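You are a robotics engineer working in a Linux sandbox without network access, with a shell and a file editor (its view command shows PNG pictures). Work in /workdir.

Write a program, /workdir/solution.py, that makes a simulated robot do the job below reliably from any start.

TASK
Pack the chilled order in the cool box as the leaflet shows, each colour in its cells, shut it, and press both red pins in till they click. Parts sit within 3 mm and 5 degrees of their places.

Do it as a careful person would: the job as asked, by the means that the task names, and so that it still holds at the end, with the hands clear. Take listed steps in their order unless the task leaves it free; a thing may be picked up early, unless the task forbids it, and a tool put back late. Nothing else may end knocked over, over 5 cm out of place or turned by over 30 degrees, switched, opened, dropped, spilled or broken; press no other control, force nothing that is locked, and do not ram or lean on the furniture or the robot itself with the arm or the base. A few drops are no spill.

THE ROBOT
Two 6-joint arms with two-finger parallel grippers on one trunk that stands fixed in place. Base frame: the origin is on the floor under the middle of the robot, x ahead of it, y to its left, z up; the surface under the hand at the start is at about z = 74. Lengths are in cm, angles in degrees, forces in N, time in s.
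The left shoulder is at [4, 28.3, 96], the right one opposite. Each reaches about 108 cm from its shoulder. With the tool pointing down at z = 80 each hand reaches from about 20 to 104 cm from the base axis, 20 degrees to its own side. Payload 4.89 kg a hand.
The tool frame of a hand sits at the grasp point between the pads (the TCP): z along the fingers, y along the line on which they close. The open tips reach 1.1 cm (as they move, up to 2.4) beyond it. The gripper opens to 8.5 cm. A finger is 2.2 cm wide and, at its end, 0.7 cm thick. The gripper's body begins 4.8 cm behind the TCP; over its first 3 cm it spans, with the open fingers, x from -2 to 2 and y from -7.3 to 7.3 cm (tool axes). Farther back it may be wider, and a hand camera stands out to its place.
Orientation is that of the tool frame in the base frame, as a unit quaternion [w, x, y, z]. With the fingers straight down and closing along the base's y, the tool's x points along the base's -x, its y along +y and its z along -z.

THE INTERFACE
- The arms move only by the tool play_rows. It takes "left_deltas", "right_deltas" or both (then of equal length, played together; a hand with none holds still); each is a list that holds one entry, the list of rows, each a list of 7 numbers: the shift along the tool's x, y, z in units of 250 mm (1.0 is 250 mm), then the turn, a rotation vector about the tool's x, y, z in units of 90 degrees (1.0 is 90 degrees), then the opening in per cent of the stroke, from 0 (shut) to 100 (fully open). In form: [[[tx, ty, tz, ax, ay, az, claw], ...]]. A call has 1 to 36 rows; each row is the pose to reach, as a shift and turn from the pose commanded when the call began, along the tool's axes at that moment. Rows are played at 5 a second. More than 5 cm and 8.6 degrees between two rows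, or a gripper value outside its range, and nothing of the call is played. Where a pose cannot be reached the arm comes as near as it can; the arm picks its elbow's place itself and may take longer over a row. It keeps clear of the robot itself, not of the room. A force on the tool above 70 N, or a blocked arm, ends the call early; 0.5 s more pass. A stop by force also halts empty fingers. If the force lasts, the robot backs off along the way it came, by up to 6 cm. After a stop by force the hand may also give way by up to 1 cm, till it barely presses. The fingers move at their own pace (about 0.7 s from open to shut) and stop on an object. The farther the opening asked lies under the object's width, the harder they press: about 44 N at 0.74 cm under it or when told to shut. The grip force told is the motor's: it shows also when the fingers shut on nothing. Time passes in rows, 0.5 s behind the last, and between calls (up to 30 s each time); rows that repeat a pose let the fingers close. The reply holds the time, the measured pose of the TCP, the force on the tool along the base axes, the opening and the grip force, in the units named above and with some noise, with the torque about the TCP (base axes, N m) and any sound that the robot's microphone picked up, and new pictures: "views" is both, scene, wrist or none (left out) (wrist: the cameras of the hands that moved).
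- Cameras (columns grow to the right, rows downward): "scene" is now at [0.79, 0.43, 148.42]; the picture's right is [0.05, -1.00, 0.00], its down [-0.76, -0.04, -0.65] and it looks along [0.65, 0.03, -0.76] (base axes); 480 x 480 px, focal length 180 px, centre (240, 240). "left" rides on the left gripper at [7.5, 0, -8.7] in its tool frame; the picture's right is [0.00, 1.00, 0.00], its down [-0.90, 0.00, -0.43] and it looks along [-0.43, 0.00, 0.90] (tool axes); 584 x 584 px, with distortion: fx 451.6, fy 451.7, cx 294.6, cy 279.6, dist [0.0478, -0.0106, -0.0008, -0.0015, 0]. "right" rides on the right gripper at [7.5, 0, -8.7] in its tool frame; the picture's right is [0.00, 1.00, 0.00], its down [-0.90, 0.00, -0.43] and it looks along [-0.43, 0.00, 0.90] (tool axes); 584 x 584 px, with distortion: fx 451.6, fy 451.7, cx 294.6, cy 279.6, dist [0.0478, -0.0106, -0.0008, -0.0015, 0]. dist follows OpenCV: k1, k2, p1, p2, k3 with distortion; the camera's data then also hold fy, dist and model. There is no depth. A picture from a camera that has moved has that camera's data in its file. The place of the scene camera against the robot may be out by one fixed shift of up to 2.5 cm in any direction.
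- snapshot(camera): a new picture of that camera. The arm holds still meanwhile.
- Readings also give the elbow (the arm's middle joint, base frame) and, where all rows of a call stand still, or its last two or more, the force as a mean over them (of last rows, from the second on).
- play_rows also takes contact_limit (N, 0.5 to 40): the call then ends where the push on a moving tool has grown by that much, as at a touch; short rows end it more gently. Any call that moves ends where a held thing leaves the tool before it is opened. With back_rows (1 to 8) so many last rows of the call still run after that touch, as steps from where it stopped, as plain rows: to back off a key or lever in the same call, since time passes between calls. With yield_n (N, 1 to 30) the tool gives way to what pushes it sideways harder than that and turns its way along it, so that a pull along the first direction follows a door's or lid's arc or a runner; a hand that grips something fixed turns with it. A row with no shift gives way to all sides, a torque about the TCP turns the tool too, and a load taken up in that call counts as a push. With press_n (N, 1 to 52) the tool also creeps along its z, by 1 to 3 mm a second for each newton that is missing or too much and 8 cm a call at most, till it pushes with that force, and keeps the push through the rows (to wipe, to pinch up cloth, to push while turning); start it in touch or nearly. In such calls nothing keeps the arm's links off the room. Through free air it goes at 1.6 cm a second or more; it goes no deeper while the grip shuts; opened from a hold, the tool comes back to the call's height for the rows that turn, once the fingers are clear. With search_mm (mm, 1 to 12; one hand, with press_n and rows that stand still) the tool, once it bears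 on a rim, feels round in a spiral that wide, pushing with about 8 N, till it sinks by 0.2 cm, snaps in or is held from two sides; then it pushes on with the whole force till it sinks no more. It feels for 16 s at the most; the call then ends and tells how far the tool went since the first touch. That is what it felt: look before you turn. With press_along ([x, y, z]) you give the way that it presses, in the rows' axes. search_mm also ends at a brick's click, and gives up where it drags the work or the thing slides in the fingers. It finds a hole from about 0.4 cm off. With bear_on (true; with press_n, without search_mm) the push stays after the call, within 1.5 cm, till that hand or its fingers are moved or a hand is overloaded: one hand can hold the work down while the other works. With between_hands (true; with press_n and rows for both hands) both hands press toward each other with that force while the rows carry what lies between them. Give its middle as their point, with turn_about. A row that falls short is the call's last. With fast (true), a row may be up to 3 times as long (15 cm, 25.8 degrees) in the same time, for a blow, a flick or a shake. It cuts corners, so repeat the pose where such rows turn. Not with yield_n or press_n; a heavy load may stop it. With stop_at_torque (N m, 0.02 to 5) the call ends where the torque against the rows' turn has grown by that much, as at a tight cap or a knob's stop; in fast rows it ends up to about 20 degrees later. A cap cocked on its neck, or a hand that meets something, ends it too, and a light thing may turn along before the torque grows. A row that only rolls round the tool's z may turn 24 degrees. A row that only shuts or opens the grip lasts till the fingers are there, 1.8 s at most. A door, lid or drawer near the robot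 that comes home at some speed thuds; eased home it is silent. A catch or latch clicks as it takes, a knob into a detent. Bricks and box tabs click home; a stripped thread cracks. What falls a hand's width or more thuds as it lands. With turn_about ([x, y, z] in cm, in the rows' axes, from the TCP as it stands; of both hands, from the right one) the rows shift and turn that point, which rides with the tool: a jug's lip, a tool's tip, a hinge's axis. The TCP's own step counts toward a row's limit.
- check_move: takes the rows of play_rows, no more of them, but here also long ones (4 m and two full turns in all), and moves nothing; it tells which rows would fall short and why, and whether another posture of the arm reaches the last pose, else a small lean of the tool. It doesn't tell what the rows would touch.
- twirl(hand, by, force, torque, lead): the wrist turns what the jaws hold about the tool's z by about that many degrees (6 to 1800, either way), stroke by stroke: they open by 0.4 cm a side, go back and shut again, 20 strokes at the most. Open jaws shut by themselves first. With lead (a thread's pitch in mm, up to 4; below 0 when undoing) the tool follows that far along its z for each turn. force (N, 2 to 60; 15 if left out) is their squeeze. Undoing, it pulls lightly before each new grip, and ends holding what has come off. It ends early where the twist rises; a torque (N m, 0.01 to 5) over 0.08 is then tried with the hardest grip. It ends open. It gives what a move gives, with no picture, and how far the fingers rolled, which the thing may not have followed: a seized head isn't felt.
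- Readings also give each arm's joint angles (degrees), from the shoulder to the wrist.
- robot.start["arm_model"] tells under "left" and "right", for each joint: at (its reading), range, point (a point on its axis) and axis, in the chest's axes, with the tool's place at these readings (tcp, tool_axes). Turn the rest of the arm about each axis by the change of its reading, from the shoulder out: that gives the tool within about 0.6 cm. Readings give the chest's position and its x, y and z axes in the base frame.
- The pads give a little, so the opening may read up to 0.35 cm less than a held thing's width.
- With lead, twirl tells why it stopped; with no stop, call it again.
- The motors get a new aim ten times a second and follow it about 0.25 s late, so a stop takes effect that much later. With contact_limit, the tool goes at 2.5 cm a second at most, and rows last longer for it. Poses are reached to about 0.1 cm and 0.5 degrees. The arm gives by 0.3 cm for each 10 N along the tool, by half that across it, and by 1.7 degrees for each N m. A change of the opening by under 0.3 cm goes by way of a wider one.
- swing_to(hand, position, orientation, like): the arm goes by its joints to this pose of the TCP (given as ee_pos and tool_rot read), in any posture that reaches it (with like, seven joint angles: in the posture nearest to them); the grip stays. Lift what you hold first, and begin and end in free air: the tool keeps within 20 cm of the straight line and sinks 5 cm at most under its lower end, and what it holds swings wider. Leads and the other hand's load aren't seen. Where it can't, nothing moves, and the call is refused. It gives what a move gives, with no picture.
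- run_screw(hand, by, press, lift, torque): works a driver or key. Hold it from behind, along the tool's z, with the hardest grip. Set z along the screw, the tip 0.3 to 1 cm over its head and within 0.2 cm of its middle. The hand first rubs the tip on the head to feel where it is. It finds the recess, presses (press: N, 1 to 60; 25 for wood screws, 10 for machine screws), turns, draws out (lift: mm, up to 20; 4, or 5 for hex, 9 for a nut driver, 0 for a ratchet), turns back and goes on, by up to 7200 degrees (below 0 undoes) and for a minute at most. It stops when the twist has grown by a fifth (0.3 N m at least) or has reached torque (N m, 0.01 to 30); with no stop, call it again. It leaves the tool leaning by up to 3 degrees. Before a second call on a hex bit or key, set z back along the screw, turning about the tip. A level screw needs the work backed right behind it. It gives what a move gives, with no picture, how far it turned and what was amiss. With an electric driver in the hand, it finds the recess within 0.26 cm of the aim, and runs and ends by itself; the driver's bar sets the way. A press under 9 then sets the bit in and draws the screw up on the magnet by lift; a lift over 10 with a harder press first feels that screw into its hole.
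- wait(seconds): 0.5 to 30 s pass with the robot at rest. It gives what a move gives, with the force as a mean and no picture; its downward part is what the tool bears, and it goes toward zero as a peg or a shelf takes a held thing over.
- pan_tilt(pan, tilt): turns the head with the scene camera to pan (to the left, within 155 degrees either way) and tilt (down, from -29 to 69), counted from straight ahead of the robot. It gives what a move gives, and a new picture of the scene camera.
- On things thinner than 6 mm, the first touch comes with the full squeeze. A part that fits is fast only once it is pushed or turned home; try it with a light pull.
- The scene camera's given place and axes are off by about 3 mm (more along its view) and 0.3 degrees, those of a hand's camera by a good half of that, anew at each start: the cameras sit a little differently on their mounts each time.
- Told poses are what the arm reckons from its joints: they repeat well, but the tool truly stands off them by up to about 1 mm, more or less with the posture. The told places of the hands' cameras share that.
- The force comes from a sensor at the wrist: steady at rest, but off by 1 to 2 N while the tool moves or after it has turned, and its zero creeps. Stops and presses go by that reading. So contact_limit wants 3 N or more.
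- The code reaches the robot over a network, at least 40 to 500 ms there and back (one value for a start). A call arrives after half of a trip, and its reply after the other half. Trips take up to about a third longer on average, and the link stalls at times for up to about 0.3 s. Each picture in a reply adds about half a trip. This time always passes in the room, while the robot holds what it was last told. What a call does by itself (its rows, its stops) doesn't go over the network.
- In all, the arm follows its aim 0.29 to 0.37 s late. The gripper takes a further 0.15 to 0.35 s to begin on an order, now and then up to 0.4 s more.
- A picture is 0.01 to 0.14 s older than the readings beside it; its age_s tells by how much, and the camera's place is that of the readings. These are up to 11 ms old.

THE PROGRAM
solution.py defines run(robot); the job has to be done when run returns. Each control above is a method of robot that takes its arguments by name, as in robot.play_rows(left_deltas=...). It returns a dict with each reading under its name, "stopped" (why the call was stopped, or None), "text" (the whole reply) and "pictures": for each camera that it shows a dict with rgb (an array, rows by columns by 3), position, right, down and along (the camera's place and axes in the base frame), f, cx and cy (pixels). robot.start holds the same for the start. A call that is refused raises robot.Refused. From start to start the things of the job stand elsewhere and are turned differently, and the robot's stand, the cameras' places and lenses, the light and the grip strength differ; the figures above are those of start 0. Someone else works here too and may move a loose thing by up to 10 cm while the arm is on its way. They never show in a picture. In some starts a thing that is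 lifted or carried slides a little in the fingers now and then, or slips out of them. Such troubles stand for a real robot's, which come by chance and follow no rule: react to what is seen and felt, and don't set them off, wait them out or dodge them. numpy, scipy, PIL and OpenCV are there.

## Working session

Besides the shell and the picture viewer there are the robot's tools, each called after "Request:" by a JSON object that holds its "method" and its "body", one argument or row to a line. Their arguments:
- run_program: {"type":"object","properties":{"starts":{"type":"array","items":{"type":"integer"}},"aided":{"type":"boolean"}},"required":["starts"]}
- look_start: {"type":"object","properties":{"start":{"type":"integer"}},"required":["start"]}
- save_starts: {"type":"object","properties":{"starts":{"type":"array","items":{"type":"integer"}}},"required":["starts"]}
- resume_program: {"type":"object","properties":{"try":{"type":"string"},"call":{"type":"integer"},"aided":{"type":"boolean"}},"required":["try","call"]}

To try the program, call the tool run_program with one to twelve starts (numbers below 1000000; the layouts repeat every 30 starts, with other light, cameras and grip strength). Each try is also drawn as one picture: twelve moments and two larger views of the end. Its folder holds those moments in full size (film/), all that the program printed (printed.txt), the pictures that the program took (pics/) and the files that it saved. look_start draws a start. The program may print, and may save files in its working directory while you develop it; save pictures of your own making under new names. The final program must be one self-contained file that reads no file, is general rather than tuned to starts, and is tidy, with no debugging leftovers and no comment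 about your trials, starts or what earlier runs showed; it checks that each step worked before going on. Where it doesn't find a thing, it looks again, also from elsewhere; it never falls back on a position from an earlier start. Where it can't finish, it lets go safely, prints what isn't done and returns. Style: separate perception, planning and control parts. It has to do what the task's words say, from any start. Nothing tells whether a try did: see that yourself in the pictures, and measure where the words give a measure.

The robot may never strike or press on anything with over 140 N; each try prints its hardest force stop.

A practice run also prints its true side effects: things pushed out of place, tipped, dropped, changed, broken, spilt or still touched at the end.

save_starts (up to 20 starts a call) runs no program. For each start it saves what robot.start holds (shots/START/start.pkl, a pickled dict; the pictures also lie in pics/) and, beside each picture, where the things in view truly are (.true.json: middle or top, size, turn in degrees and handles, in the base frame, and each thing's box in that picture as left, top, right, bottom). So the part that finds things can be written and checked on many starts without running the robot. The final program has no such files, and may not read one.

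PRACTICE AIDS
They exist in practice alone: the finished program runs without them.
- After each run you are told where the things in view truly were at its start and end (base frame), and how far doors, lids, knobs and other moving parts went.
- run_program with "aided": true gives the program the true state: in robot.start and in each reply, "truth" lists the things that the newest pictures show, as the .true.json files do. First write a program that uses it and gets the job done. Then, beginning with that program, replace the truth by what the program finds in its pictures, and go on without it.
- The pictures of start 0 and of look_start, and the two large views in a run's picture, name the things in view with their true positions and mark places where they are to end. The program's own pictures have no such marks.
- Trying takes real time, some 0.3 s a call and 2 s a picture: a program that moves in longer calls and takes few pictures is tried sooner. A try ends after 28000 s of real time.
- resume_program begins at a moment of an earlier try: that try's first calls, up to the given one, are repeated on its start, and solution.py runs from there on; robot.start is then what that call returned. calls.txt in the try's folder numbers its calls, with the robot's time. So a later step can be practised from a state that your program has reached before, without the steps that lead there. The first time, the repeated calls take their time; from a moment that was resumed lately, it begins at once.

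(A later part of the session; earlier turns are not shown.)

```bash
cd /workdir && cat src/60_job.py
```

```text
# ======================================================================================
# The job
# ======================================================================================

# Looks as (point in the station frame, distance, heading of the hand).
BOX_LOOKS = {"left": [((0, 0, 82), 28, heading) for heading in (0, -70, -140, 70)],
             "right": [((0, -5, 82), 28, heading) for heading in (30, 100, 160, -40)]}
TABLE_LOOKS = {"left": [((x, y, BOARD_Z), 42, heading) for x, y, heading in (
                   (-27, 8, 0), (-24, 36, 0), (-4, 32, 0), (-10, 28, -80), (-28, 14, -80))],
               "right": [((x, y, BOARD_Z), 42, heading) for x, y, heading in (
                   (-4, -42, -80), (12, -36, -10), (-4, -46, -20), (-26, -42, -10), (-28, -14, 0), (-8, -26, 0),
                   (4, -32, 80), (-20, -28, 80))]}
WIDE_LOOKS = {side: [((x, s * y, BOARD_Z), 42, 0) for x, y in (
                  (-36, 8), (-36, 28), (-36, 48), (-14, 48), (10, 48), (10, 28), (-14, 28), (-14, 8))]
              for side, s in SIDES.items()}
MOST_MOVES, MOST_SETBACKS = 70, 8               # in all, and in a row without a part getting packed


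def find_station(robot):
    """The station's rough pose as the head's camera sees it, or None."""
    picture = robot.start["pictures"]["scene"]
    for pan, tilt in ((0, 45), (-20, 40), (20, 40), (0, 30)):
        station, share = locate_station(View(picture, Camera()))
        if share > 0.5:
            return station
        picture = robot.pan_tilt(pan=pan, tilt=tilt)["pictures"]["scene"]
    return None


class Packer:
    """Does the job, step by step."""

    def __init__(self, robot, station):
        self.arms = {side: Arm(robot, side) for side in SIDES}
        self.scene = Scene(station)
        self.planner = Planner(self.scene)
        self.headings = cycle((40, -40, 90, -90, 0))    # each search of the table is turned differently
        self.pressed = []

    # ---- getting about

    def go(self, arm, joints, look=False):
        other = self.arms[opposite(arm.side)]
        way = self.planner.route(arm.side, arm.joints, joints, arm.spread, arm_balls(other.side, other.joints), arm.load)
        arm.follow(way, look)

    def park(self, arm):
        if np.abs(arm.joints - PARKED[arm.side]).max() > 3.0:
            arm.opening = STROKE if arm.load is None else arm.opening
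            self.go(arm, PARKED[arm.side])

    def travel(self, arm, tool):
        """Takes the hand to a pose above the things on the table and returns the view from there."""
        self.park(self.arms[opposite(arm.side)])
        self.go(arm, arm_joints(arm.side, tool), look=True)
        return arm.view()

    def way_out(self, arm, tool, opening, load=None, without=None):
        way = self.planner.way_out(arm.side, tool, opening, load, without)
        if way is None:
            raise Trouble(f"the {arm.side} hand has no room")
        return way

    def withdraw(self, arm):
        """Raises the hand from wherever it is until it can travel freely."""
        poses = lifted(arm.side, arm.tool, np.arange(0.0, 30.0))
        gaps = self.planner.gaps(arm.side, poses, arm.spread, self.planner.transit_bodies(), arm.load)
        free = np.flatnonzero(gaps > 1.0)
        if len(free) and free[0] > 0:
            arm.follow(poses[1:free[0] + 1])

    # ---- looking

    def look(self, arm, point, distance, like, avoid=()):
        """A list with a view of the point, which is empty if the hand cannot get one."""
        tool = self.planner.viewpoint(arm.side, point, distance, like, avoid)
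        arm.opening = STROKE
        return [] if tool is None else [self.travel(arm, tool)]

    def looks(self, arm, listed, turned=0):
        return [view for point, distance, heading in listed for view in self.look(
            arm, apply(self.scene.station, [point])[0], distance, turn("z", heading + turned) @ POINTING_DOWN)]

    def find_box(self, arm):
        for heading in (0, -40, 40, 0):
            for view in self.looks(arm, [((-3, 0, 82), 34, heading)]):
                self.scene.station, confirmed = locate_box(view, self.scene.station)
                if confirmed > 0.85:
                    return
        raise Trouble("the cool box is not to be made out")

    def calibrate(self, arm):
        views = []
        for turned in (0, 30, -30):
            views += self.looks(arm, BOX_LOOKS[arm.side], turned)
            if len(views) > 2:
                station, confirmed = calibrate(views, self.scene.station)
                if confirmed > 0.8:
                    return station, views
        raise Trouble(f"the {arm.side} hand's camera does not agree with itself")

    def survey(self, views):
        """Brings the parts up to date from the views, and looks all over the table as long as any are missing."""
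        update_parts(self.scene, views)
        for _ in range(2):
            turned = next(self.headings)
            for side in ("right", "left"):
                if any(self.scene.missing(kind) for kind, _ in LEAFLET):
                    views = views + self.looks(self.arms[side], WIDE_LOOKS[side], turned)
                    update_parts(self.scene, views)

    def look_around(self, point):
        """Looks anew at the things around a point, from three sides."""
        views = []
        for arm in sorted([*self.arms.values()] * 3, key=lambda arm: np.linalg.norm(arm.tool[:2, 3] - point[:2])):
            if len(views) < 3:
                views += self.look(arm, point, 38, arm.tool, [point - view.eye for view in views])
        self.survey(views)
        note_seated(self.scene, views)

    # ---- handling

    def aim_at(self, part, views):
        """Measures the part anew. It is trouble if it is not where the plan has it."""
        pose = measure_part(self.scene, part, views)
        if pose is None:
            self.scene.parts.remove(part)
            raise Trouble(f"the {part.kind.name} is not where it was")
        change = np.linalg.norm(apply(pose, part.shape.corners) - apply(part.pose, part.shape.corners), axis=1).max()
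        part.pose = pose
        if change > 0.7:
            raise Trouble(f"the {part.kind.name} has moved")

    def pick(self, move):
        arm, part, load = self.arms[move.side], move.part, move.load
        arm.opening = self.planner.opening(arm.side, move.grasp, load.grip, part)
        _, top = self.way_out(arm, move.grasp, arm.opening, None, part)
        views = [self.travel(arm, top)]
        self.aim_at(part, views)
        arm.glide(above(move.grasp), look=True)
        self.aim_at(part, views + [arm.view()])
        corner, top = self.way_out(arm, move.grasp, load.grip.width, load, part)
        if load.grip.depth < 0.1:       # so shallow a grip needs the fingertips right on the ground
            arm.feel(above(move.grasp), moved(move.grasp, -0.4 * UP), 0.2)
        elif arm.feel(above(move.grasp), move.grasp, 0.5):
            raise Trouble(f"the fingers met something on the way to the {part.kind.name}")
        arm.grip(load)
        self.scene.parts.remove(part)
        arm.glide(corner, top, spacing=1.2)

    def hand_over(self, move):
        """Passes the load to the other hand."""
        giver, taker, taken = self.arms[move.side], self.arms[opposite(move.side)], move.taken_over
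        views = [self.travel(giver, move.delivery)]
        taker.opening = TAKER_OPENING
        self.go(taker, arm_joints(taker.side, move.target @ inverse(taken.in_hand) @ shift(z=-TAKER_BACK)), look=True)
        start = taker.tool
        pose = measure_offered(views + [taker.view()], Part(taken.kind, giver.tool @ move.load.in_hand))
        grasp = pose @ inverse(taken.in_hand)
        try:
            taker.glide(grasp @ shift(z=-STANDOFF))
            if taker.feel(taker.tool, grasp, 0.5):
                raise Trouble(f"the fingers met something on the way to the {taken.kind.name}")
            taker.grip(taken)
            giver.release(move.load.grip.width + WIDE_PLAY)
            giver.back_off(GIVER_BACK)
        finally:
            taker.glide(start)

    def hover(self, move):
        """Carries the load to just over its target. Returns the tool's pose at the target, and the one to leave by."""
        arm, scene, load = self.arms[move.side], self.scene, self.arms[move.side].load
        _, top = self.way_out(arm, move.target @ inverse(load.in_hand), arm.spread, load)
        view = self.travel(arm, top)
        in_hand = measure_load(view, load.kind, load.grip, load.in_hand, move.part.tilt)
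        if in_hand is not None:
            arm.load = load = Load(load.kind, load.grip, in_hand)
        elif move.place is not None:
            raise Trouble(f"the {load.kind.name} has turned in the fingers")
        tool = move.target @ inverse(load.in_hand)
        landmark = scene.landmark(load.kind, move.target)
        if landmark is not None:
            tool = measure_landmark(scene, view, landmark, Body(load.kind.shape, arm.tool @ load.in_hand)) @ tool
        corner = moved(tool, upright_rise(scene, load.kind, move.target) * UP)
        arm.glide(at_height(corner, max(corner[2, 3], top[2, 3] - 1.0)), corner)
        return tool, top

    def lower(self, move, tool):
        """Lowers the load from over its target. Returns whether it went down."""
        arm, kind = self.arms[move.side], move.part.kind
        if self.scene.landmark(kind, move.target) is None:
            arm.sink(tool[2, 3] - 2.0, TOUCH)
            return True
        if kind is BROWN and move.place is not None:
            return arm.thread(tool)
        return arm.insert(tool, firmly=kind in (*STRIPS, LID))

    def place(self, move):
        """Puts the load down at its target and checks that a packed part sits right."""
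        arm, part = self.arms[move.side], Part(move.part.kind, move.target)
        for _ in range(3):
            tool, top = self.hover(move)
            if self.lower(move, tool):
                break
            self.withdraw(arm)
        else:
            raise Trouble(f"the {part.kind.name} did not go down into its place")
        arm.release(self.planner.opening(arm.side, arm.tool, move.load.grip, part))
        self.scene.parts.append(part)
        arm.glide(above(arm.tool), top, look=move.place is not None)
        if move.place is not None and not is_seated(self.scene, part, [arm.view()]):
            raise Trouble(f"the {part.kind.name} does not sit right")
        part.place = move.place

    def let_go(self, arm):
        """Lowers the load, however it hangs, until it touches, on a free spot if there is a way to one."""
        with suppress(Trouble):
            self.travel(arm, self.planner.over_free_spot(arm.side, arm.load))
        if arm.load is not None:
            arm.sink(TABLE_Z, TOUCH, 0.5)
            arm.release(arm.spread + WIDE_PLAY)
        self.withdraw(arm)

    def free_hand(self, arm):
        """Raises the hand; what it holds is set down out of the way."""
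        self.withdraw(arm)
        with suppress(Trouble):
            if arm.load is not None:
                self.place(self.planner.move_aside(arm.side, arm.load))
        if arm.load is not None:
            self.withdraw(arm)
            self.let_go(arm)

    def carry_out(self, move):
        self.pick(move)
        if move.taken_over is None:
            self.place(move)
        else:
            self.hand_over(move)
            self.place(self.planner.move_aside(opposite(move.side), move.taken_over))

    def recover(self, point):
        """Frees the hands after a setback and looks at what has become of the things around a point."""
        for arm in sorted(self.arms.values(), key=lambda arm: arm.load is None):
            self.free_hand(arm)
        self.look_around(np.r_[point[:2], BOARD_Z])

    def press(self, pin):
        """Presses a pin home with shut fingers."""
        side, tool = self.planner.press_pose(pin)
        arm, home = self.arms[side], tool[2, 3] - PIN_TRAVEL
        arm.opening = 0.0
        _, top = self.way_out(arm, tool, 0.0, None, pin)
        self.travel(arm, top)
        for beyond in (0.8, 1.3):
            arm.glide(moved(tool, UP))
            lowest, heard = arm.push(home - beyond)
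            if "snap" in heard or "click" in heard:
                break
        arm.glide(top)
        if abs(lowest - home) > 0.25:
            raise Trouble("a pin did not click home")
        pin.pose = moved(pin.pose, -PIN_TRAVEL * UP)
        self.pressed.append(pin)

    # ---- the steps of the job

    def prepare(self):
        """Finds the box, tunes both hands' cameras on it and finds all the parts."""
        left, right = self.arms.values()
        self.park(right)
        self.find_box(left)
        stations, views = [], []
        for arm in (left, right):
            station, box_views = self.calibrate(arm)
            stations.append(station)
            views += box_views + self.looks(arm, TABLE_LOOKS[arm.side])
        self.scene.station = twist(np.mean([step_of(station) for station in stations], axis=0))
        self.survey(views)

    def pack(self):
        """Brings the parts into their places in the leaflet's order."""
        setbacks, trouble_spot = 0, None
        for _ in range(MOST_MOVES):
            move = None
            try:
                if trouble_spot is not None:
                    self.recover(trouble_spot)
                    trouble_spot = None
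                if self.scene.next_kind() is None:
                    return
                move = self.planner.next_move(self.scene.next_kind())
                self.carry_out(move)
                setbacks *= move.place is None
            except Trouble as trouble:
                setbacks += 1
                if setbacks == MOST_SETBACKS:
                    raise
                print(f"Looking again, as {trouble}.")
                if trouble_spot is None:
                    trouble_spot = self.take_note(move, repeated=setbacks > 1)
        raise Trouble("the parts keep getting out of place")

    def take_note(self, move, repeated):
        """Draws the lesson from a move that failed, or from there being none. Returns where to look."""
        if move is None:
            doubtful = self.scene.loose(self.scene.next_kind())[:1]
            self.scene.parts = self.scene.without(doubtful).parts
            return doubtful[0].middle if doubtful else self.scene.station[:3, 3]
        if repeated:
            self.planner.spoilt += [move.grasp, move.delivery]
        return self.arms[move.side].tool[:3, 3]

    def press_pins(self):
        for pin in [part for part in self.scene.parts if part.kind is PIN]:
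            self.press(pin)

    def finish(self):
        """Leaves both hands empty and clear of everything."""
        for step, arm in product((self.free_hand, self.park), self.arms.values()):
            with suppress(Trouble):
                step(arm)

    def undone(self):
        steps = [f"{len(self.scene.open_places(kind))} x {kind.name} to put in place"
                 for kind, _ in LEAFLET if self.scene.open_places(kind)]
        return steps + [f"{len(PIN_HOLDERS) - len(self.pressed)} x pin to press"]


def run(robot):
    station = find_station(robot)
    if station is None:
        print("Nothing is done, as the cool box is not to be seen.")
        return
    packer = Packer(robot, station)
    try:
        packer.prepare()
        packer.pack()
        packer.press_pins()
        print("The order is packed, the lid is on and both pins are home.")
    except Trouble as trouble:
        print(f"Giving up, as {trouble}. Not done: {', '.join(packer.undone())}.")
    packer.finish()
```

```bash
cd /workdir && cat src/40_planning.py
```

```text
# ======================================================================================
# Planning: clearance, routes, viewpoints, grasps and the moves that bring a part to its place
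# ======================================================================================

PARKED = {"left": np.array([-22.0, -18.0, 108.0, 90.0, 90.0, 0.0]), "right": np.array([0.0, -25.0, 112.0, 87.0, 90.0, 0.0])}
WIDE_PLAY, CLOSE_PLAY = 1.3, 0.6        # how much wider than the part the fingers are opened
STANDOFF = 3.0                          # the last stretch down to a part, or to the table, is upright
LAST_BIT = 0.3                          # a part may slide down this far into its place by itself
LEANS = np.arange(-135, 136, 7.5)       # of the hand against a part's axis, about the line on which it closes
SPINS = np.arange(0, 360, 15)
MOVE_COST = 3.0                         # of one more move, against the costs of awkward holds
TAKER_BACK, GIVER_BACK = 18.0, 9.0      # how far the hands stand back before and after a hand-over
TAKER_OPENING = 3.0


class Trouble(Exception):
    """A step that did not work out."""


@dataclass(frozen=True)
class Load:
    """A part in the fingers, with its pose in the tool frame."""
    kind: Kind
    grip: Grip
    in_hand: np.ndarray

    @property
    def skin(self):
        return apply(self.in_hand, self.kind.shape.skin)


@dataclass(frozen=True)
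class Move:
    """A part is taken by one hand and brought to the target.

    That may be one of the leaflet's places, or a pose in the air where the other hand takes it over."""
    part: Part
    side: str
    load: Load
    target: np.ndarray
    place: int | None = None
    taken_over: Load | None = None

    @property
    def grasp(self):
        return self.part.pose @ inverse(self.load.in_hand)

    @property
    def delivery(self):
        return self.target @ inverse(self.load.in_hand)


def clearance(side, joints, opening, bodies, load=None, other=None):
    """The smallest gap, up to 3 cm, between the arm (with its load) and the bodies, for each posture."""
    gaps = np.full(len(joints), -np.inf)
    possible = ~np.isnan(joints[:, 0])
    if not possible.any():
        return gaps
    tools = arm_frames(side, joints[possible])[3]
    balls = hand_balls(round(opening, 1))
    if load is not None:
        balls = np.vstack([balls, np.pad(load.skin, ((0, 0), (0, 1)))])
    links, link_radii = link_balls(side, joints[possible])
    centres = np.concatenate([apply(tools, balls[:, :3]), links], axis=1)
    radii = np.r_[balls[:, 3], link_radii]

    def gap_to(mine, theirs, their_radii):
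        apart = np.linalg.norm(centres[:, mine, None] - theirs[..., None, :, :], axis=-1)
        return (apart - radii[mine, None] - their_radii).min(axis=(1, 2))

    big = np.flatnonzero(radii > 0.9)
    gap = np.minimum(3.0, gap_to(big[big < len(balls)], links[:, 10:], link_radii[10:]))
    if other is not None:
        gap = np.minimum(gap, gap_to(big, *other))
    flat, flat_radii = centres.reshape(-1, 3), np.tile(radii, len(centres))
    lows, highs = (flat - flat_radii[:, None] - 3.0).T.copy(), (flat + flat_radii[:, None] + 3.0).T.copy()
    for body in bodies:
        low, high = body.bounds
        near = np.flatnonzero(np.all((lows < high[:, None]) & (highs > low[:, None]), axis=0))
        if len(near):
            np.minimum.at(gap, near // len(radii), body.distance(flat[near], flat_radii[near]))
    gaps[possible] = gap
    return gaps


def arm_balls(side, joints, opening=None):
    """The whole arm as balls for the other arm to keep away from, with a wide berth unless the opening is given."""
    centres, radii = link_balls(side, joints)
    hand = np.array([(0, 0, -4, 11), (0, 0, -13, 11)]) if opening is None else hand_balls(round(opening, 1))
    return np.vstack([centres, apply(arm_frames(side, joints)[3], hand[:, :3])]), np.r_[radii, hand[:, 3]]


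def opposite(side):
    return "left" if side == "right" else "right"


def sweep(side, start, end):
    """Postures on the straight way in joint space, one row of motion apart."""
    tools = arm_frames(side, np.linspace(start, end, 13))[3]
    travel = np.linalg.norm(np.diff(tools[:, :3, 3], axis=0), axis=1).max() * 12
    rotation = np.degrees(Rotation.from_matrix(inverse(tools[:-1])[:, :3, :3] @ tools[1:, :3, :3]).magnitude()).max() * 12
    return np.linspace(start, end, int(max(travel / 4.4, rotation / 7.8)) + 2)[1:]


def lifted(side, tool, rises):
    """The pose raised by each amount, and drawn in toward the shoulder as far as the arm's reach demands.

    Those that the arm cannot reach even so are left out."""
    inward = unit((shoulder(side) - tool[:3, 3]) * (1, 1, 0))
    options = np.tile(tool, (len(rises), 9, 1, 1))
    options[..., :3, 3] += np.multiply.outer(rises, UP + np.outer(np.linspace(0, 1, 9), inward))
    reachable = ~np.isnan(arm_joints(side, options)[..., 0])
    return options[np.arange(len(rises)), reachable.argmax(axis=1)][reachable.any(axis=1)]


def above(tool):
    """The pose from which open fingers come down around a part: as nearly straight above as their slant allows."""
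    closing = tool[:3, 1]
    return moved(tool, STANDOFF * unit(UP - closing[2] * closing))


def threading(half_length):
    """Poses of a strip, from one on top of its grooves, that wiggle one end in and then the other."""
    corner, sway = (half_length, 0.0, 0.0), np.sin(np.arange(18) * np.pi / 3)
    dipped = about(corner, turn("y", 4.0))
    first_end = [shift(-0.2, 0.12 * s, z) @ dipped for s, z in zip(sway, np.linspace(0.25, -0.45, len(sway)))]
    home = [shift(x, 0.0, -0.45) @ dipped for x in (-0.1, 0.0, 0.1)]
    other_end = shift(0.1, 0.0, -0.45) @ about(corner, turn("z", sway) @ turn("y", np.linspace(4.0, 0.0, len(sway))))
    return np.array([*first_end, *home, *other_end, shift(0.05, 0.0, -0.6), shift(0.0, 0.0, -0.8)])


def strain(joints):
    """A cost for postures near a stretched elbow, a folded wrist or the end of the hand's roll."""
    return (np.maximum(0.0, 40.0 - joints[..., 2]) / 12 + np.maximum(0.0, np.abs(joints[..., 4] - 90.0) - 45.0) / 15
            + np.abs(joints[..., 5]) / 400 + np.maximum(0.0, np.abs(joints[..., 5]) - 155.0) / 5)


@lru_cache(maxsize=None)
def grip_frames(kind):
    """The tool's poses in the part's frame for each grip, lean and spin."""
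    return np.array([grip.frame @ turn("z", SPINS) @ turn("y", LEANS)[:, None] @ POINTING_DOWN
                     @ shift(z=grip.depth - fingertip(grip.width)) for grip in kind.grips])


def upright_rise(scene, kind, pose):
    """How far a part must go straight up from the pose before it is free."""
    return kind.entry + 1.5 if scene.at_box(pose) or kind is PIN else STANDOFF


class Holds:
    """The cost of each way (side, grip, lean, spin) in which a hand can hold the part at one pose."""

    def __init__(self, planner, part, place=None):
        self.planner, self.part, self.place = planner, part, place
        kind, scene = part.kind, planner.scene
        self.tools = part.pose @ grip_frames(kind)
        self.cost = np.full((len(SIDES), *self.tools.shape[:3]), np.inf)
        self.checked = set()
        held = part if place is None else Part(kind, moved(part.pose, LAST_BIT * UP))
        bodies = scene.obstacles(part) + [held]
        slant = angle_between(self.tools[..., :3, 2], -UP)
        sensible = (np.abs(self.tools[..., 2, 1]) < (0.2 if kind.is_round else 0.8)) & (slant < 91.0)
        if place is not None:
            sensible &= slant < kind.lean_limit + 1
        for (s, side), (g, grip) in product(enumerate(SIDES), enumerate(kind.grips)):
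            usable = sensible[g] & np.isin(SPINS, grip.spins or SPINS)
            tools = held.pose @ grip_frames(kind)[g][usable]
            gaps = planner.gaps(side, tools, grip.width + CLOSE_PLAY, bodies)
            free = gaps > 0.05
            gaps[free] = np.minimum(gaps[free], planner.gaps(side, tools[free], grip.width, bodies[:-1]))
            cost = (slant[g][usable] / 35) ** 2 + strain(arm_joints(side, tools)) + g / 4
            cost += 4 * np.maximum(0.0, 0.4 - gaps)
            cost += sum(2.0 * (np.abs(tools - tool).max(axis=(1, 2)) < 0.6) for tool in planner.spoilt)
            if not scene.at_box(part.pose):
                cost[free] += planner.gaps(side, tools[free], grip.width + WIDE_PLAY, bodies[:-1]) < 0.1
            self.cost[s, g][usable] = np.where(gaps > 0.05, cost, np.inf)

    def load(self, key, spin):
        kind = self.part.kind
        return Load(kind, kind.grips[key[1]], inverse(grip_frames(kind)[key[1:]][spin]))

    def best_spin(self, key):
        """The cheapest spin for a side, grip and lean, or None if it proves to have no way out and is struck."""
        spin = np.argmin(self.cost[key])
        if (key, spin) not in self.checked:
            self.checked.add((key, spin))
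            side, tool, load = list(SIDES)[key[0]], self.tools[key[1:]][spin], self.load(key, spin)
            if any(self.planner.way_out(side, tool, load.grip.width + CLOSE_PLAY, carried, self.part) is None
                   for carried in (load, None)):
                self.cost[key][spin] = np.inf
                return None
        return spin

    def move_to(self, other):
        """The cheapest move from this pose to the other one, or None if a hold had to be struck."""
        totals = self.cost.min(axis=-1) + other.cost.min(axis=-1)
        key = np.unravel_index(np.argmin(totals), totals.shape)
        spins = self.best_spin(key), other.best_spin(key)
        if None in spins:
            return None
        load = self.load(key, spins[0])
        return Move(self.part, list(SIDES)[key[0]], load, other.tools[key[1:]][spins[1]] @ load.in_hand, other.place)

    def choices(self):
        """Yields the hands and loads that have a way out, the cheapest first."""
        while np.isfinite(self.cost.min()):
            key = np.unravel_index(np.argmin(self.cost), self.cost.shape)[:3]
            spin = self.best_spin(key)
            if spin is not None:
                self.cost[key][spin] = np.inf
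                yield list(SIDES)[key[0]], self.load(key, spin)


def cheapest_chain(sources, stopovers, places):
    """The first move and the cost of the cheapest chain of moves from a source, by stopovers, to a place."""
    nodes = sources + stopovers + places
    while True:
        costs = np.array([node.cost.min(axis=-1).ravel() for node in nodes])
        links = np.array([(row + costs).min(axis=1) for row in costs]) + MOVE_COST
        links[:, :len(sources)] = links[len(nodes) - len(places):] = np.inf
        totals, previous, _ = dijkstra(links, indices=range(len(sources)), min_only=True, return_predecessors=True)
        chain = [len(nodes) - len(places) + np.argmin(totals[-len(places):])]
        if np.isinf(totals[chain[0]]):
            return None, np.inf
        while previous[chain[0]] >= 0:
            chain.insert(0, previous[chain[0]])
        moves = list(takewhile(bool, (nodes[a].move_to(nodes[b]) for a, b in zip(chain, chain[1:]))))
        if len(moves) == len(chain) - 1:
            return moves[0], totals[chain[-1]]


class Planner:
    """Plans for one arm at a time; the other one is taken to be parked."""

    def __init__(self, scene):
        self.scene = scene
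        self.spoilt = []        # tool poses at which things went wrong, and which are better not tried again

    def gaps(self, side, tools, opening, bodies, load=None):
        parked = arm_balls(opposite(side), PARKED[opposite(side)])
        return clearance(side, arm_joints(side, tools), opening, bodies, load, parked)

    def transit_bodies(self, without=None):
        return self.scene.obstacles(without) + self.scene.bodies([CLUTTER])

    def route(self, side, start, end, opening, other, load=None):
        """Tool poses that lead from one posture to another above everything on the table."""
        bodies = self.transit_bodies()
        nodes = [start, end]
        for joints in (start, end):
            nodes += list(arm_joints(side, lifted(side, arm_frames(side, joints)[3], [-4.0, 5.0, 12.0, 20.0])))
        nodes += [np.array([pan, 10.0, 85.0, 95.0, 90.0, roll])
                  for pan in {start[0], end[0], 15.0} for roll in {start[5], end[5]}]

        def gap(postures):
            return clearance(side, postures, opening, bodies, load, other).min()

        for margin in np.minimum((1.2, 0.3), gap(np.array([start, end])) - 0.2):
            queue, settled = [(0, (0,))], set()
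            while queue:
                queue.sort()
                rows, way = queue.pop(0)
                if way[-1] in settled or len(way) > 1 and gap(sweep(side, nodes[way[-2]], nodes[way[-1]])) < margin:
                    continue
                if way[-1] == 1:
                    return arm_frames(side, np.vstack([sweep(side, nodes[a], nodes[b]) for a, b in zip(way, way[1:])]))[3]
                settled.add(way[-1])
                queue += [(rows + 1 + len(sweep(side, nodes[way[-1]], nodes[k])), way + (k,))
                          for k in range(len(nodes)) if k not in settled]
        raise Trouble(f"the {side} arm has no free way")

    def opening(self, side, tool, grip, part):
        """How far to open the fingers around a part: wide where there is room for it."""
        wide = grip.width + WIDE_PLAY
        roomy = self.gaps(side, straight(above(tool), tool, 0.7), wide, self.scene.obstacles(part)).min() > 0.1
        return wide if roomy and not self.scene.at_box(part.pose) else grip.width + CLOSE_PLAY

    def way_out(self, side, tool, opening, load=None, without=None):
        """The two corners of the way from a low pose up to where the hand can travel freely, or None."""
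        corner = above(tool) if load is None else moved(tool, upright_rise(self.scene, load.kind, tool @ load.in_hand) * UP)
        tops = lifted(side, corner, np.arange(0.0, 20.0))
        free = np.flatnonzero(self.gaps(side, tops, opening, self.transit_bodies(without), load) > 1.0)
        if not len(free):
            return None
        bodies = self.scene.obstacles(without)
        if min(self.gaps(side, straight(tool, corner, 0.7), opening, bodies).min(),
               self.gaps(side, straight(corner, tops[free[0]], 1.0), opening, bodies, load).min()) < 0.05:
            return None
        return corner, tops[free[0]]

    def viewpoint(self, side, target, distance, like, avoid=()):
        """A tool pose whose camera sees the target from that distance, turned as nearly as may be like a given one.

        Lines of sight to avoid may be listed. Returns None if there is no such pose."""
        headings, leans, extra = np.array(list(product(range(-180, 180, 10), range(-20, 51, 10), (-3, 0, 5)))).T
        tools = turn("z", headings) @ turn("y", -leans) @ POINTING_DOWN
        sight = (tools @ CAMERA_MOUNT)[:, :3, :3] @ (0.0, -np.sin(np.radians(8)), np.cos(np.radians(8)))
        eyes = target - (distance + extra)[:, None] * sight
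        tools[:, :3, 3] = eyes - tools[:, :3, :3] @ CAMERA_MOUNT[:3, 3]
        cost = np.degrees(Rotation.from_matrix(like[:3, :3].T @ tools[:, :3, :3]).magnitude()) / 30
        cost += np.abs(leans) / 25 + np.abs(extra) / 4 + strain(arm_joints(side, tools)) / 2
        for line in avoid:
            cost += np.maximum(0.0, 35.0 - angle_between(sight, line)) / 4
        order = np.argsort(cost)[:np.isfinite(cost).sum()]
        screens = [body for body in self.scene.obstacles() if body.distance(np.array([target]))[0] > 0.5]
        for batch in np.array_split(order, len(order) // 20 + 1):
            for k, gap in zip(batch, self.gaps(side, tools[batch], STROKE, self.transit_bodies())):
                if gap > 1.5 and not any(body.hides(np.array([target]), eyes[k])[0] for body in screens):
                    return tools[k]
        return None

    def free_spots(self, kind, count):
        """Roomy, level places on the table for a part of the kind, the handiest first."""
        scene, radius = self.scene, kind.shape.radius
        spots = scene.spread((TABLE_X[0] + 9, 0.0), (-45.0, 45.0), 77.5, 30)
        room = np.min([body.distance(spots, far=25.0) for body in scene.obstacles()
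                       if body.shape not in (TABLE, BOARD)], axis=0) - radius
        cost = np.maximum(0.0, 5.0 - room) / 2 + np.abs(spots[:, 1] + 8.0) / 25 + np.abs(spots[:, 0] - 58.0) / 15
        cost[(room < 1.0) | (np.abs(scene.off_board(spots)) < radius)] = np.inf
        chosen = []
        while len(chosen) < count and np.isfinite(cost.min()):
            chosen.append(spots[np.argmin(cost)])
            cost[np.linalg.norm(spots - chosen[-1], axis=1) < 12.0] = np.inf
        return chosen

    def stopovers(self, kind, standing):
        """The ways, standing or lying, in which a part may be set down to be taken anew."""
        scene = self.scene
        if standing and kind in SOCKETS:
            parts = [Part(kind, scene.station @ pose) for pose in SOCKETS[kind]]
            return [part for part in parts if all(other.gap(part) > 0.3 for other in scene.parts)]
        yaws = range(0, 360, 45) if not standing else [0] if kind.is_round else range(0, 180, 45)
        return [Part(kind, kind.resting(rest, *spot[:2], yaw, scene.surface(spot)))
                for spot in self.free_spots(kind, 5 if standing else 3)
                for rest in kind.rests if (rest is UPRIGHT) == standing for yaw in yaws]

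    def meeting(self, side, load):
        """A pose in the air at which the other hand can take over a load by its first grip, and that hand's load."""
        kind, other, bodies = load.kind, opposite(side), self.transit_bodies()
        x, y, z, yaw, roll, spin = np.array(list(product(
            (45, 55, 65), (-12, 0, 12), (105, 115), range(0, 360, 20), range(-90, 91, 15), kind.grips[0].spins))).T
        poses = turn("z", yaw) @ turn("x", roll)
        poses[:, :3, 3] = np.transpose([x, y, z])
        holds = grip_frames(kind)[0, np.searchsorted(LEANS, 0), np.searchsorted(SPINS, spin)]
        giver = arm_joints(side, (poses @ inverse(load.in_hand))[:, None] @ [np.eye(4), shift(z=-GIVER_BACK)])
        taker = arm_joints(other, (poses @ holds)[:, None] @ [np.eye(4), shift(z=-TAKER_BACK)])
        cost = strain(giver).sum(axis=1) + strain(taker).sum(axis=1) + np.abs(np.abs(roll) - 45) / 45 + (y * y) / 300
        wide = load.grip.width + WIDE_PLAY
        for k in np.argsort(cost)[:min(np.isfinite(cost).sum(), 300)]:
            if min(clearance(side, giver[k], wide, bodies, load, arm_balls(other, taker[k, 0], TAKER_OPENING)).min(),
                   clearance(other, taker[k], TAKER_OPENING, bodies, None, arm_balls(side, giver[k, 0], wide)).min(),
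                   clearance(other, taker[k, 1:], TAKER_OPENING, [], None, arm_balls(side, giver[k, 0]))[0]) > 0.6:
                return poses[k], Load(kind, kind.grips[0], inverse(holds[k]))
        return None

    def hand_over(self, sources):
        """A move that lifts a fallen strip by its edges and holds it out to the other hand, or None."""
        for holds in sources:
            for side, load in islice(holds.choices(), 8):
                meeting = self.meeting(side, load)
                if meeting:
                    return Move(holds.part, side, load, meeting[0], taken_over=meeting[1])
        return None

    def onward_move(self, parts):
        """The move that best brings one of the parts toward an empty place, if need be by way of stopovers, or None."""
        kind = parts[0].kind
        sources = [Holds(self, part) for part in parts]
        places = [Holds(self, Part(kind, pose), number) for number, pose in self.scene.open_places(kind).items()]
        move, cost = cheapest_chain(sources, [], places)
        stopovers = []
        for moves, standing in ((2, True), (4, False)):
            if cost > moves * MOVE_COST + 2:
                stopovers += [Holds(self, part) for part in self.stopovers(kind, standing)]
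                move, cost = cheapest_chain(sources, stopovers, places)
        return self.hand_over(sources) if move is None and kind in STRIPS else move

    def clearing_move(self, parts):
        """A move that takes away a loose neighbour which keeps the hands from the parts, or None."""
        def apart(other):
            return min(other.distance(part.middle[None], far=30.0)[0] for part in parts)

        neighbours = sorted((other for other in self.scene.parts
                             if not other.packed and other not in parts and apart(other) < 14.0), key=apart)
        if not neighbours or Planner(self.scene.without(neighbours)).onward_move(parts) is None:
            return None
        for count, other in enumerate(neighbours, 1):
            if Planner(self.scene.without(neighbours[:count])).onward_move(parts):
                for standing in (True, False):
                    away = [Holds(self, spot) for spot in self.stopovers(other.kind, standing) if apart(spot) > 15.0]
                    move = cheapest_chain([Holds(self, other)], [], away)[0] if away else None
                    if move:
                        return move
        return None

    def next_move(self, kind):
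        """The next move for a kind of part. One that is at the box but not in its place comes first."""
        parts = self.scene.loose(kind)
        if not parts:
            raise Trouble(f"the {kind.name} is not to be found")
        parts = [part for part in parts if self.scene.at_box(part.pose)] or parts
        move = self.onward_move(parts) or self.clearing_move(parts)
        if move is None:
            raise Trouble(f"no hand can get at the {kind.name}")
        return move

    def move_aside(self, side, load):
        """A move that sets a held part down out of the way, standing if it can be."""
        for standing in (True, False):
            parts = [Part(load.kind, spot.pose @ turn("z", spin)) for spot in self.stopovers(load.kind, standing)
                     for spin in (SPINS if load.kind.is_round else (0, 180))]
            tools = np.array([part.pose @ inverse(load.in_hand) for part in parts]).reshape(-1, 4, 4)
            cost = angle_between(tools[:, :3, 2], -UP) / 35 + strain(arm_joints(side, tools))
            cost[~(self.gaps(side, tools, load.grip.width + CLOSE_PLAY, self.scene.obstacles()) > 0.05)] = np.inf
            cost[np.abs(tools[:, 2, 1]) > 0.5] = np.inf
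            for k in np.argsort(cost)[:np.isfinite(cost).sum()]:
                if self.way_out(side, tools[k], load.grip.width + CLOSE_PLAY, load):
                    return Move(parts[k], side, load, parts[k].pose)
        raise Trouble(f"there is no place to set the {load.kind.name} down")

    def over_free_spot(self, side, load):
        """A pose from which the hand can lower its load onto the bare table, however that hangs."""
        for spot, height in product(self.free_spots(load.kind, 5), (95.0, 102.0)):
            tools = shift(*spot[:2], height) @ turn("z", SPINS) @ POINTING_DOWN
            free = tools[self.gaps(side, tools, load.grip.width, self.transit_bodies(), load) > 1.0]
            if len(free):
                return free[np.argmin(strain(arm_joints(side, free)))]
        raise Trouble("the table has no free spot")

    def press_pose(self, pin):
        """The hand, and its pose, whose shut fingers best rest on a pin's head."""
        tools = moved(pin.pose, (PIN.shape.high[2] + fingertip(0.0)) * UP) @ turn("z", SPINS) @ POINTING_DOWN
        bodies = self.scene.obstacles(pin)
        cost = np.array([np.where(gaps > 0.3, strain(arm_joints(side, tools)) - gaps, np.inf) for side in SIDES
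                         for gaps in [self.gaps(side, moved(tools, -PIN_TRAVEL * UP), 0.0, bodies)]])
        if np.isinf(cost.min()):
            raise Trouble("no hand can get at a pin")
        side, spin = np.unravel_index(np.argmin(cost), cost.shape)
        return list(SIDES)[side], tools[spin]
```

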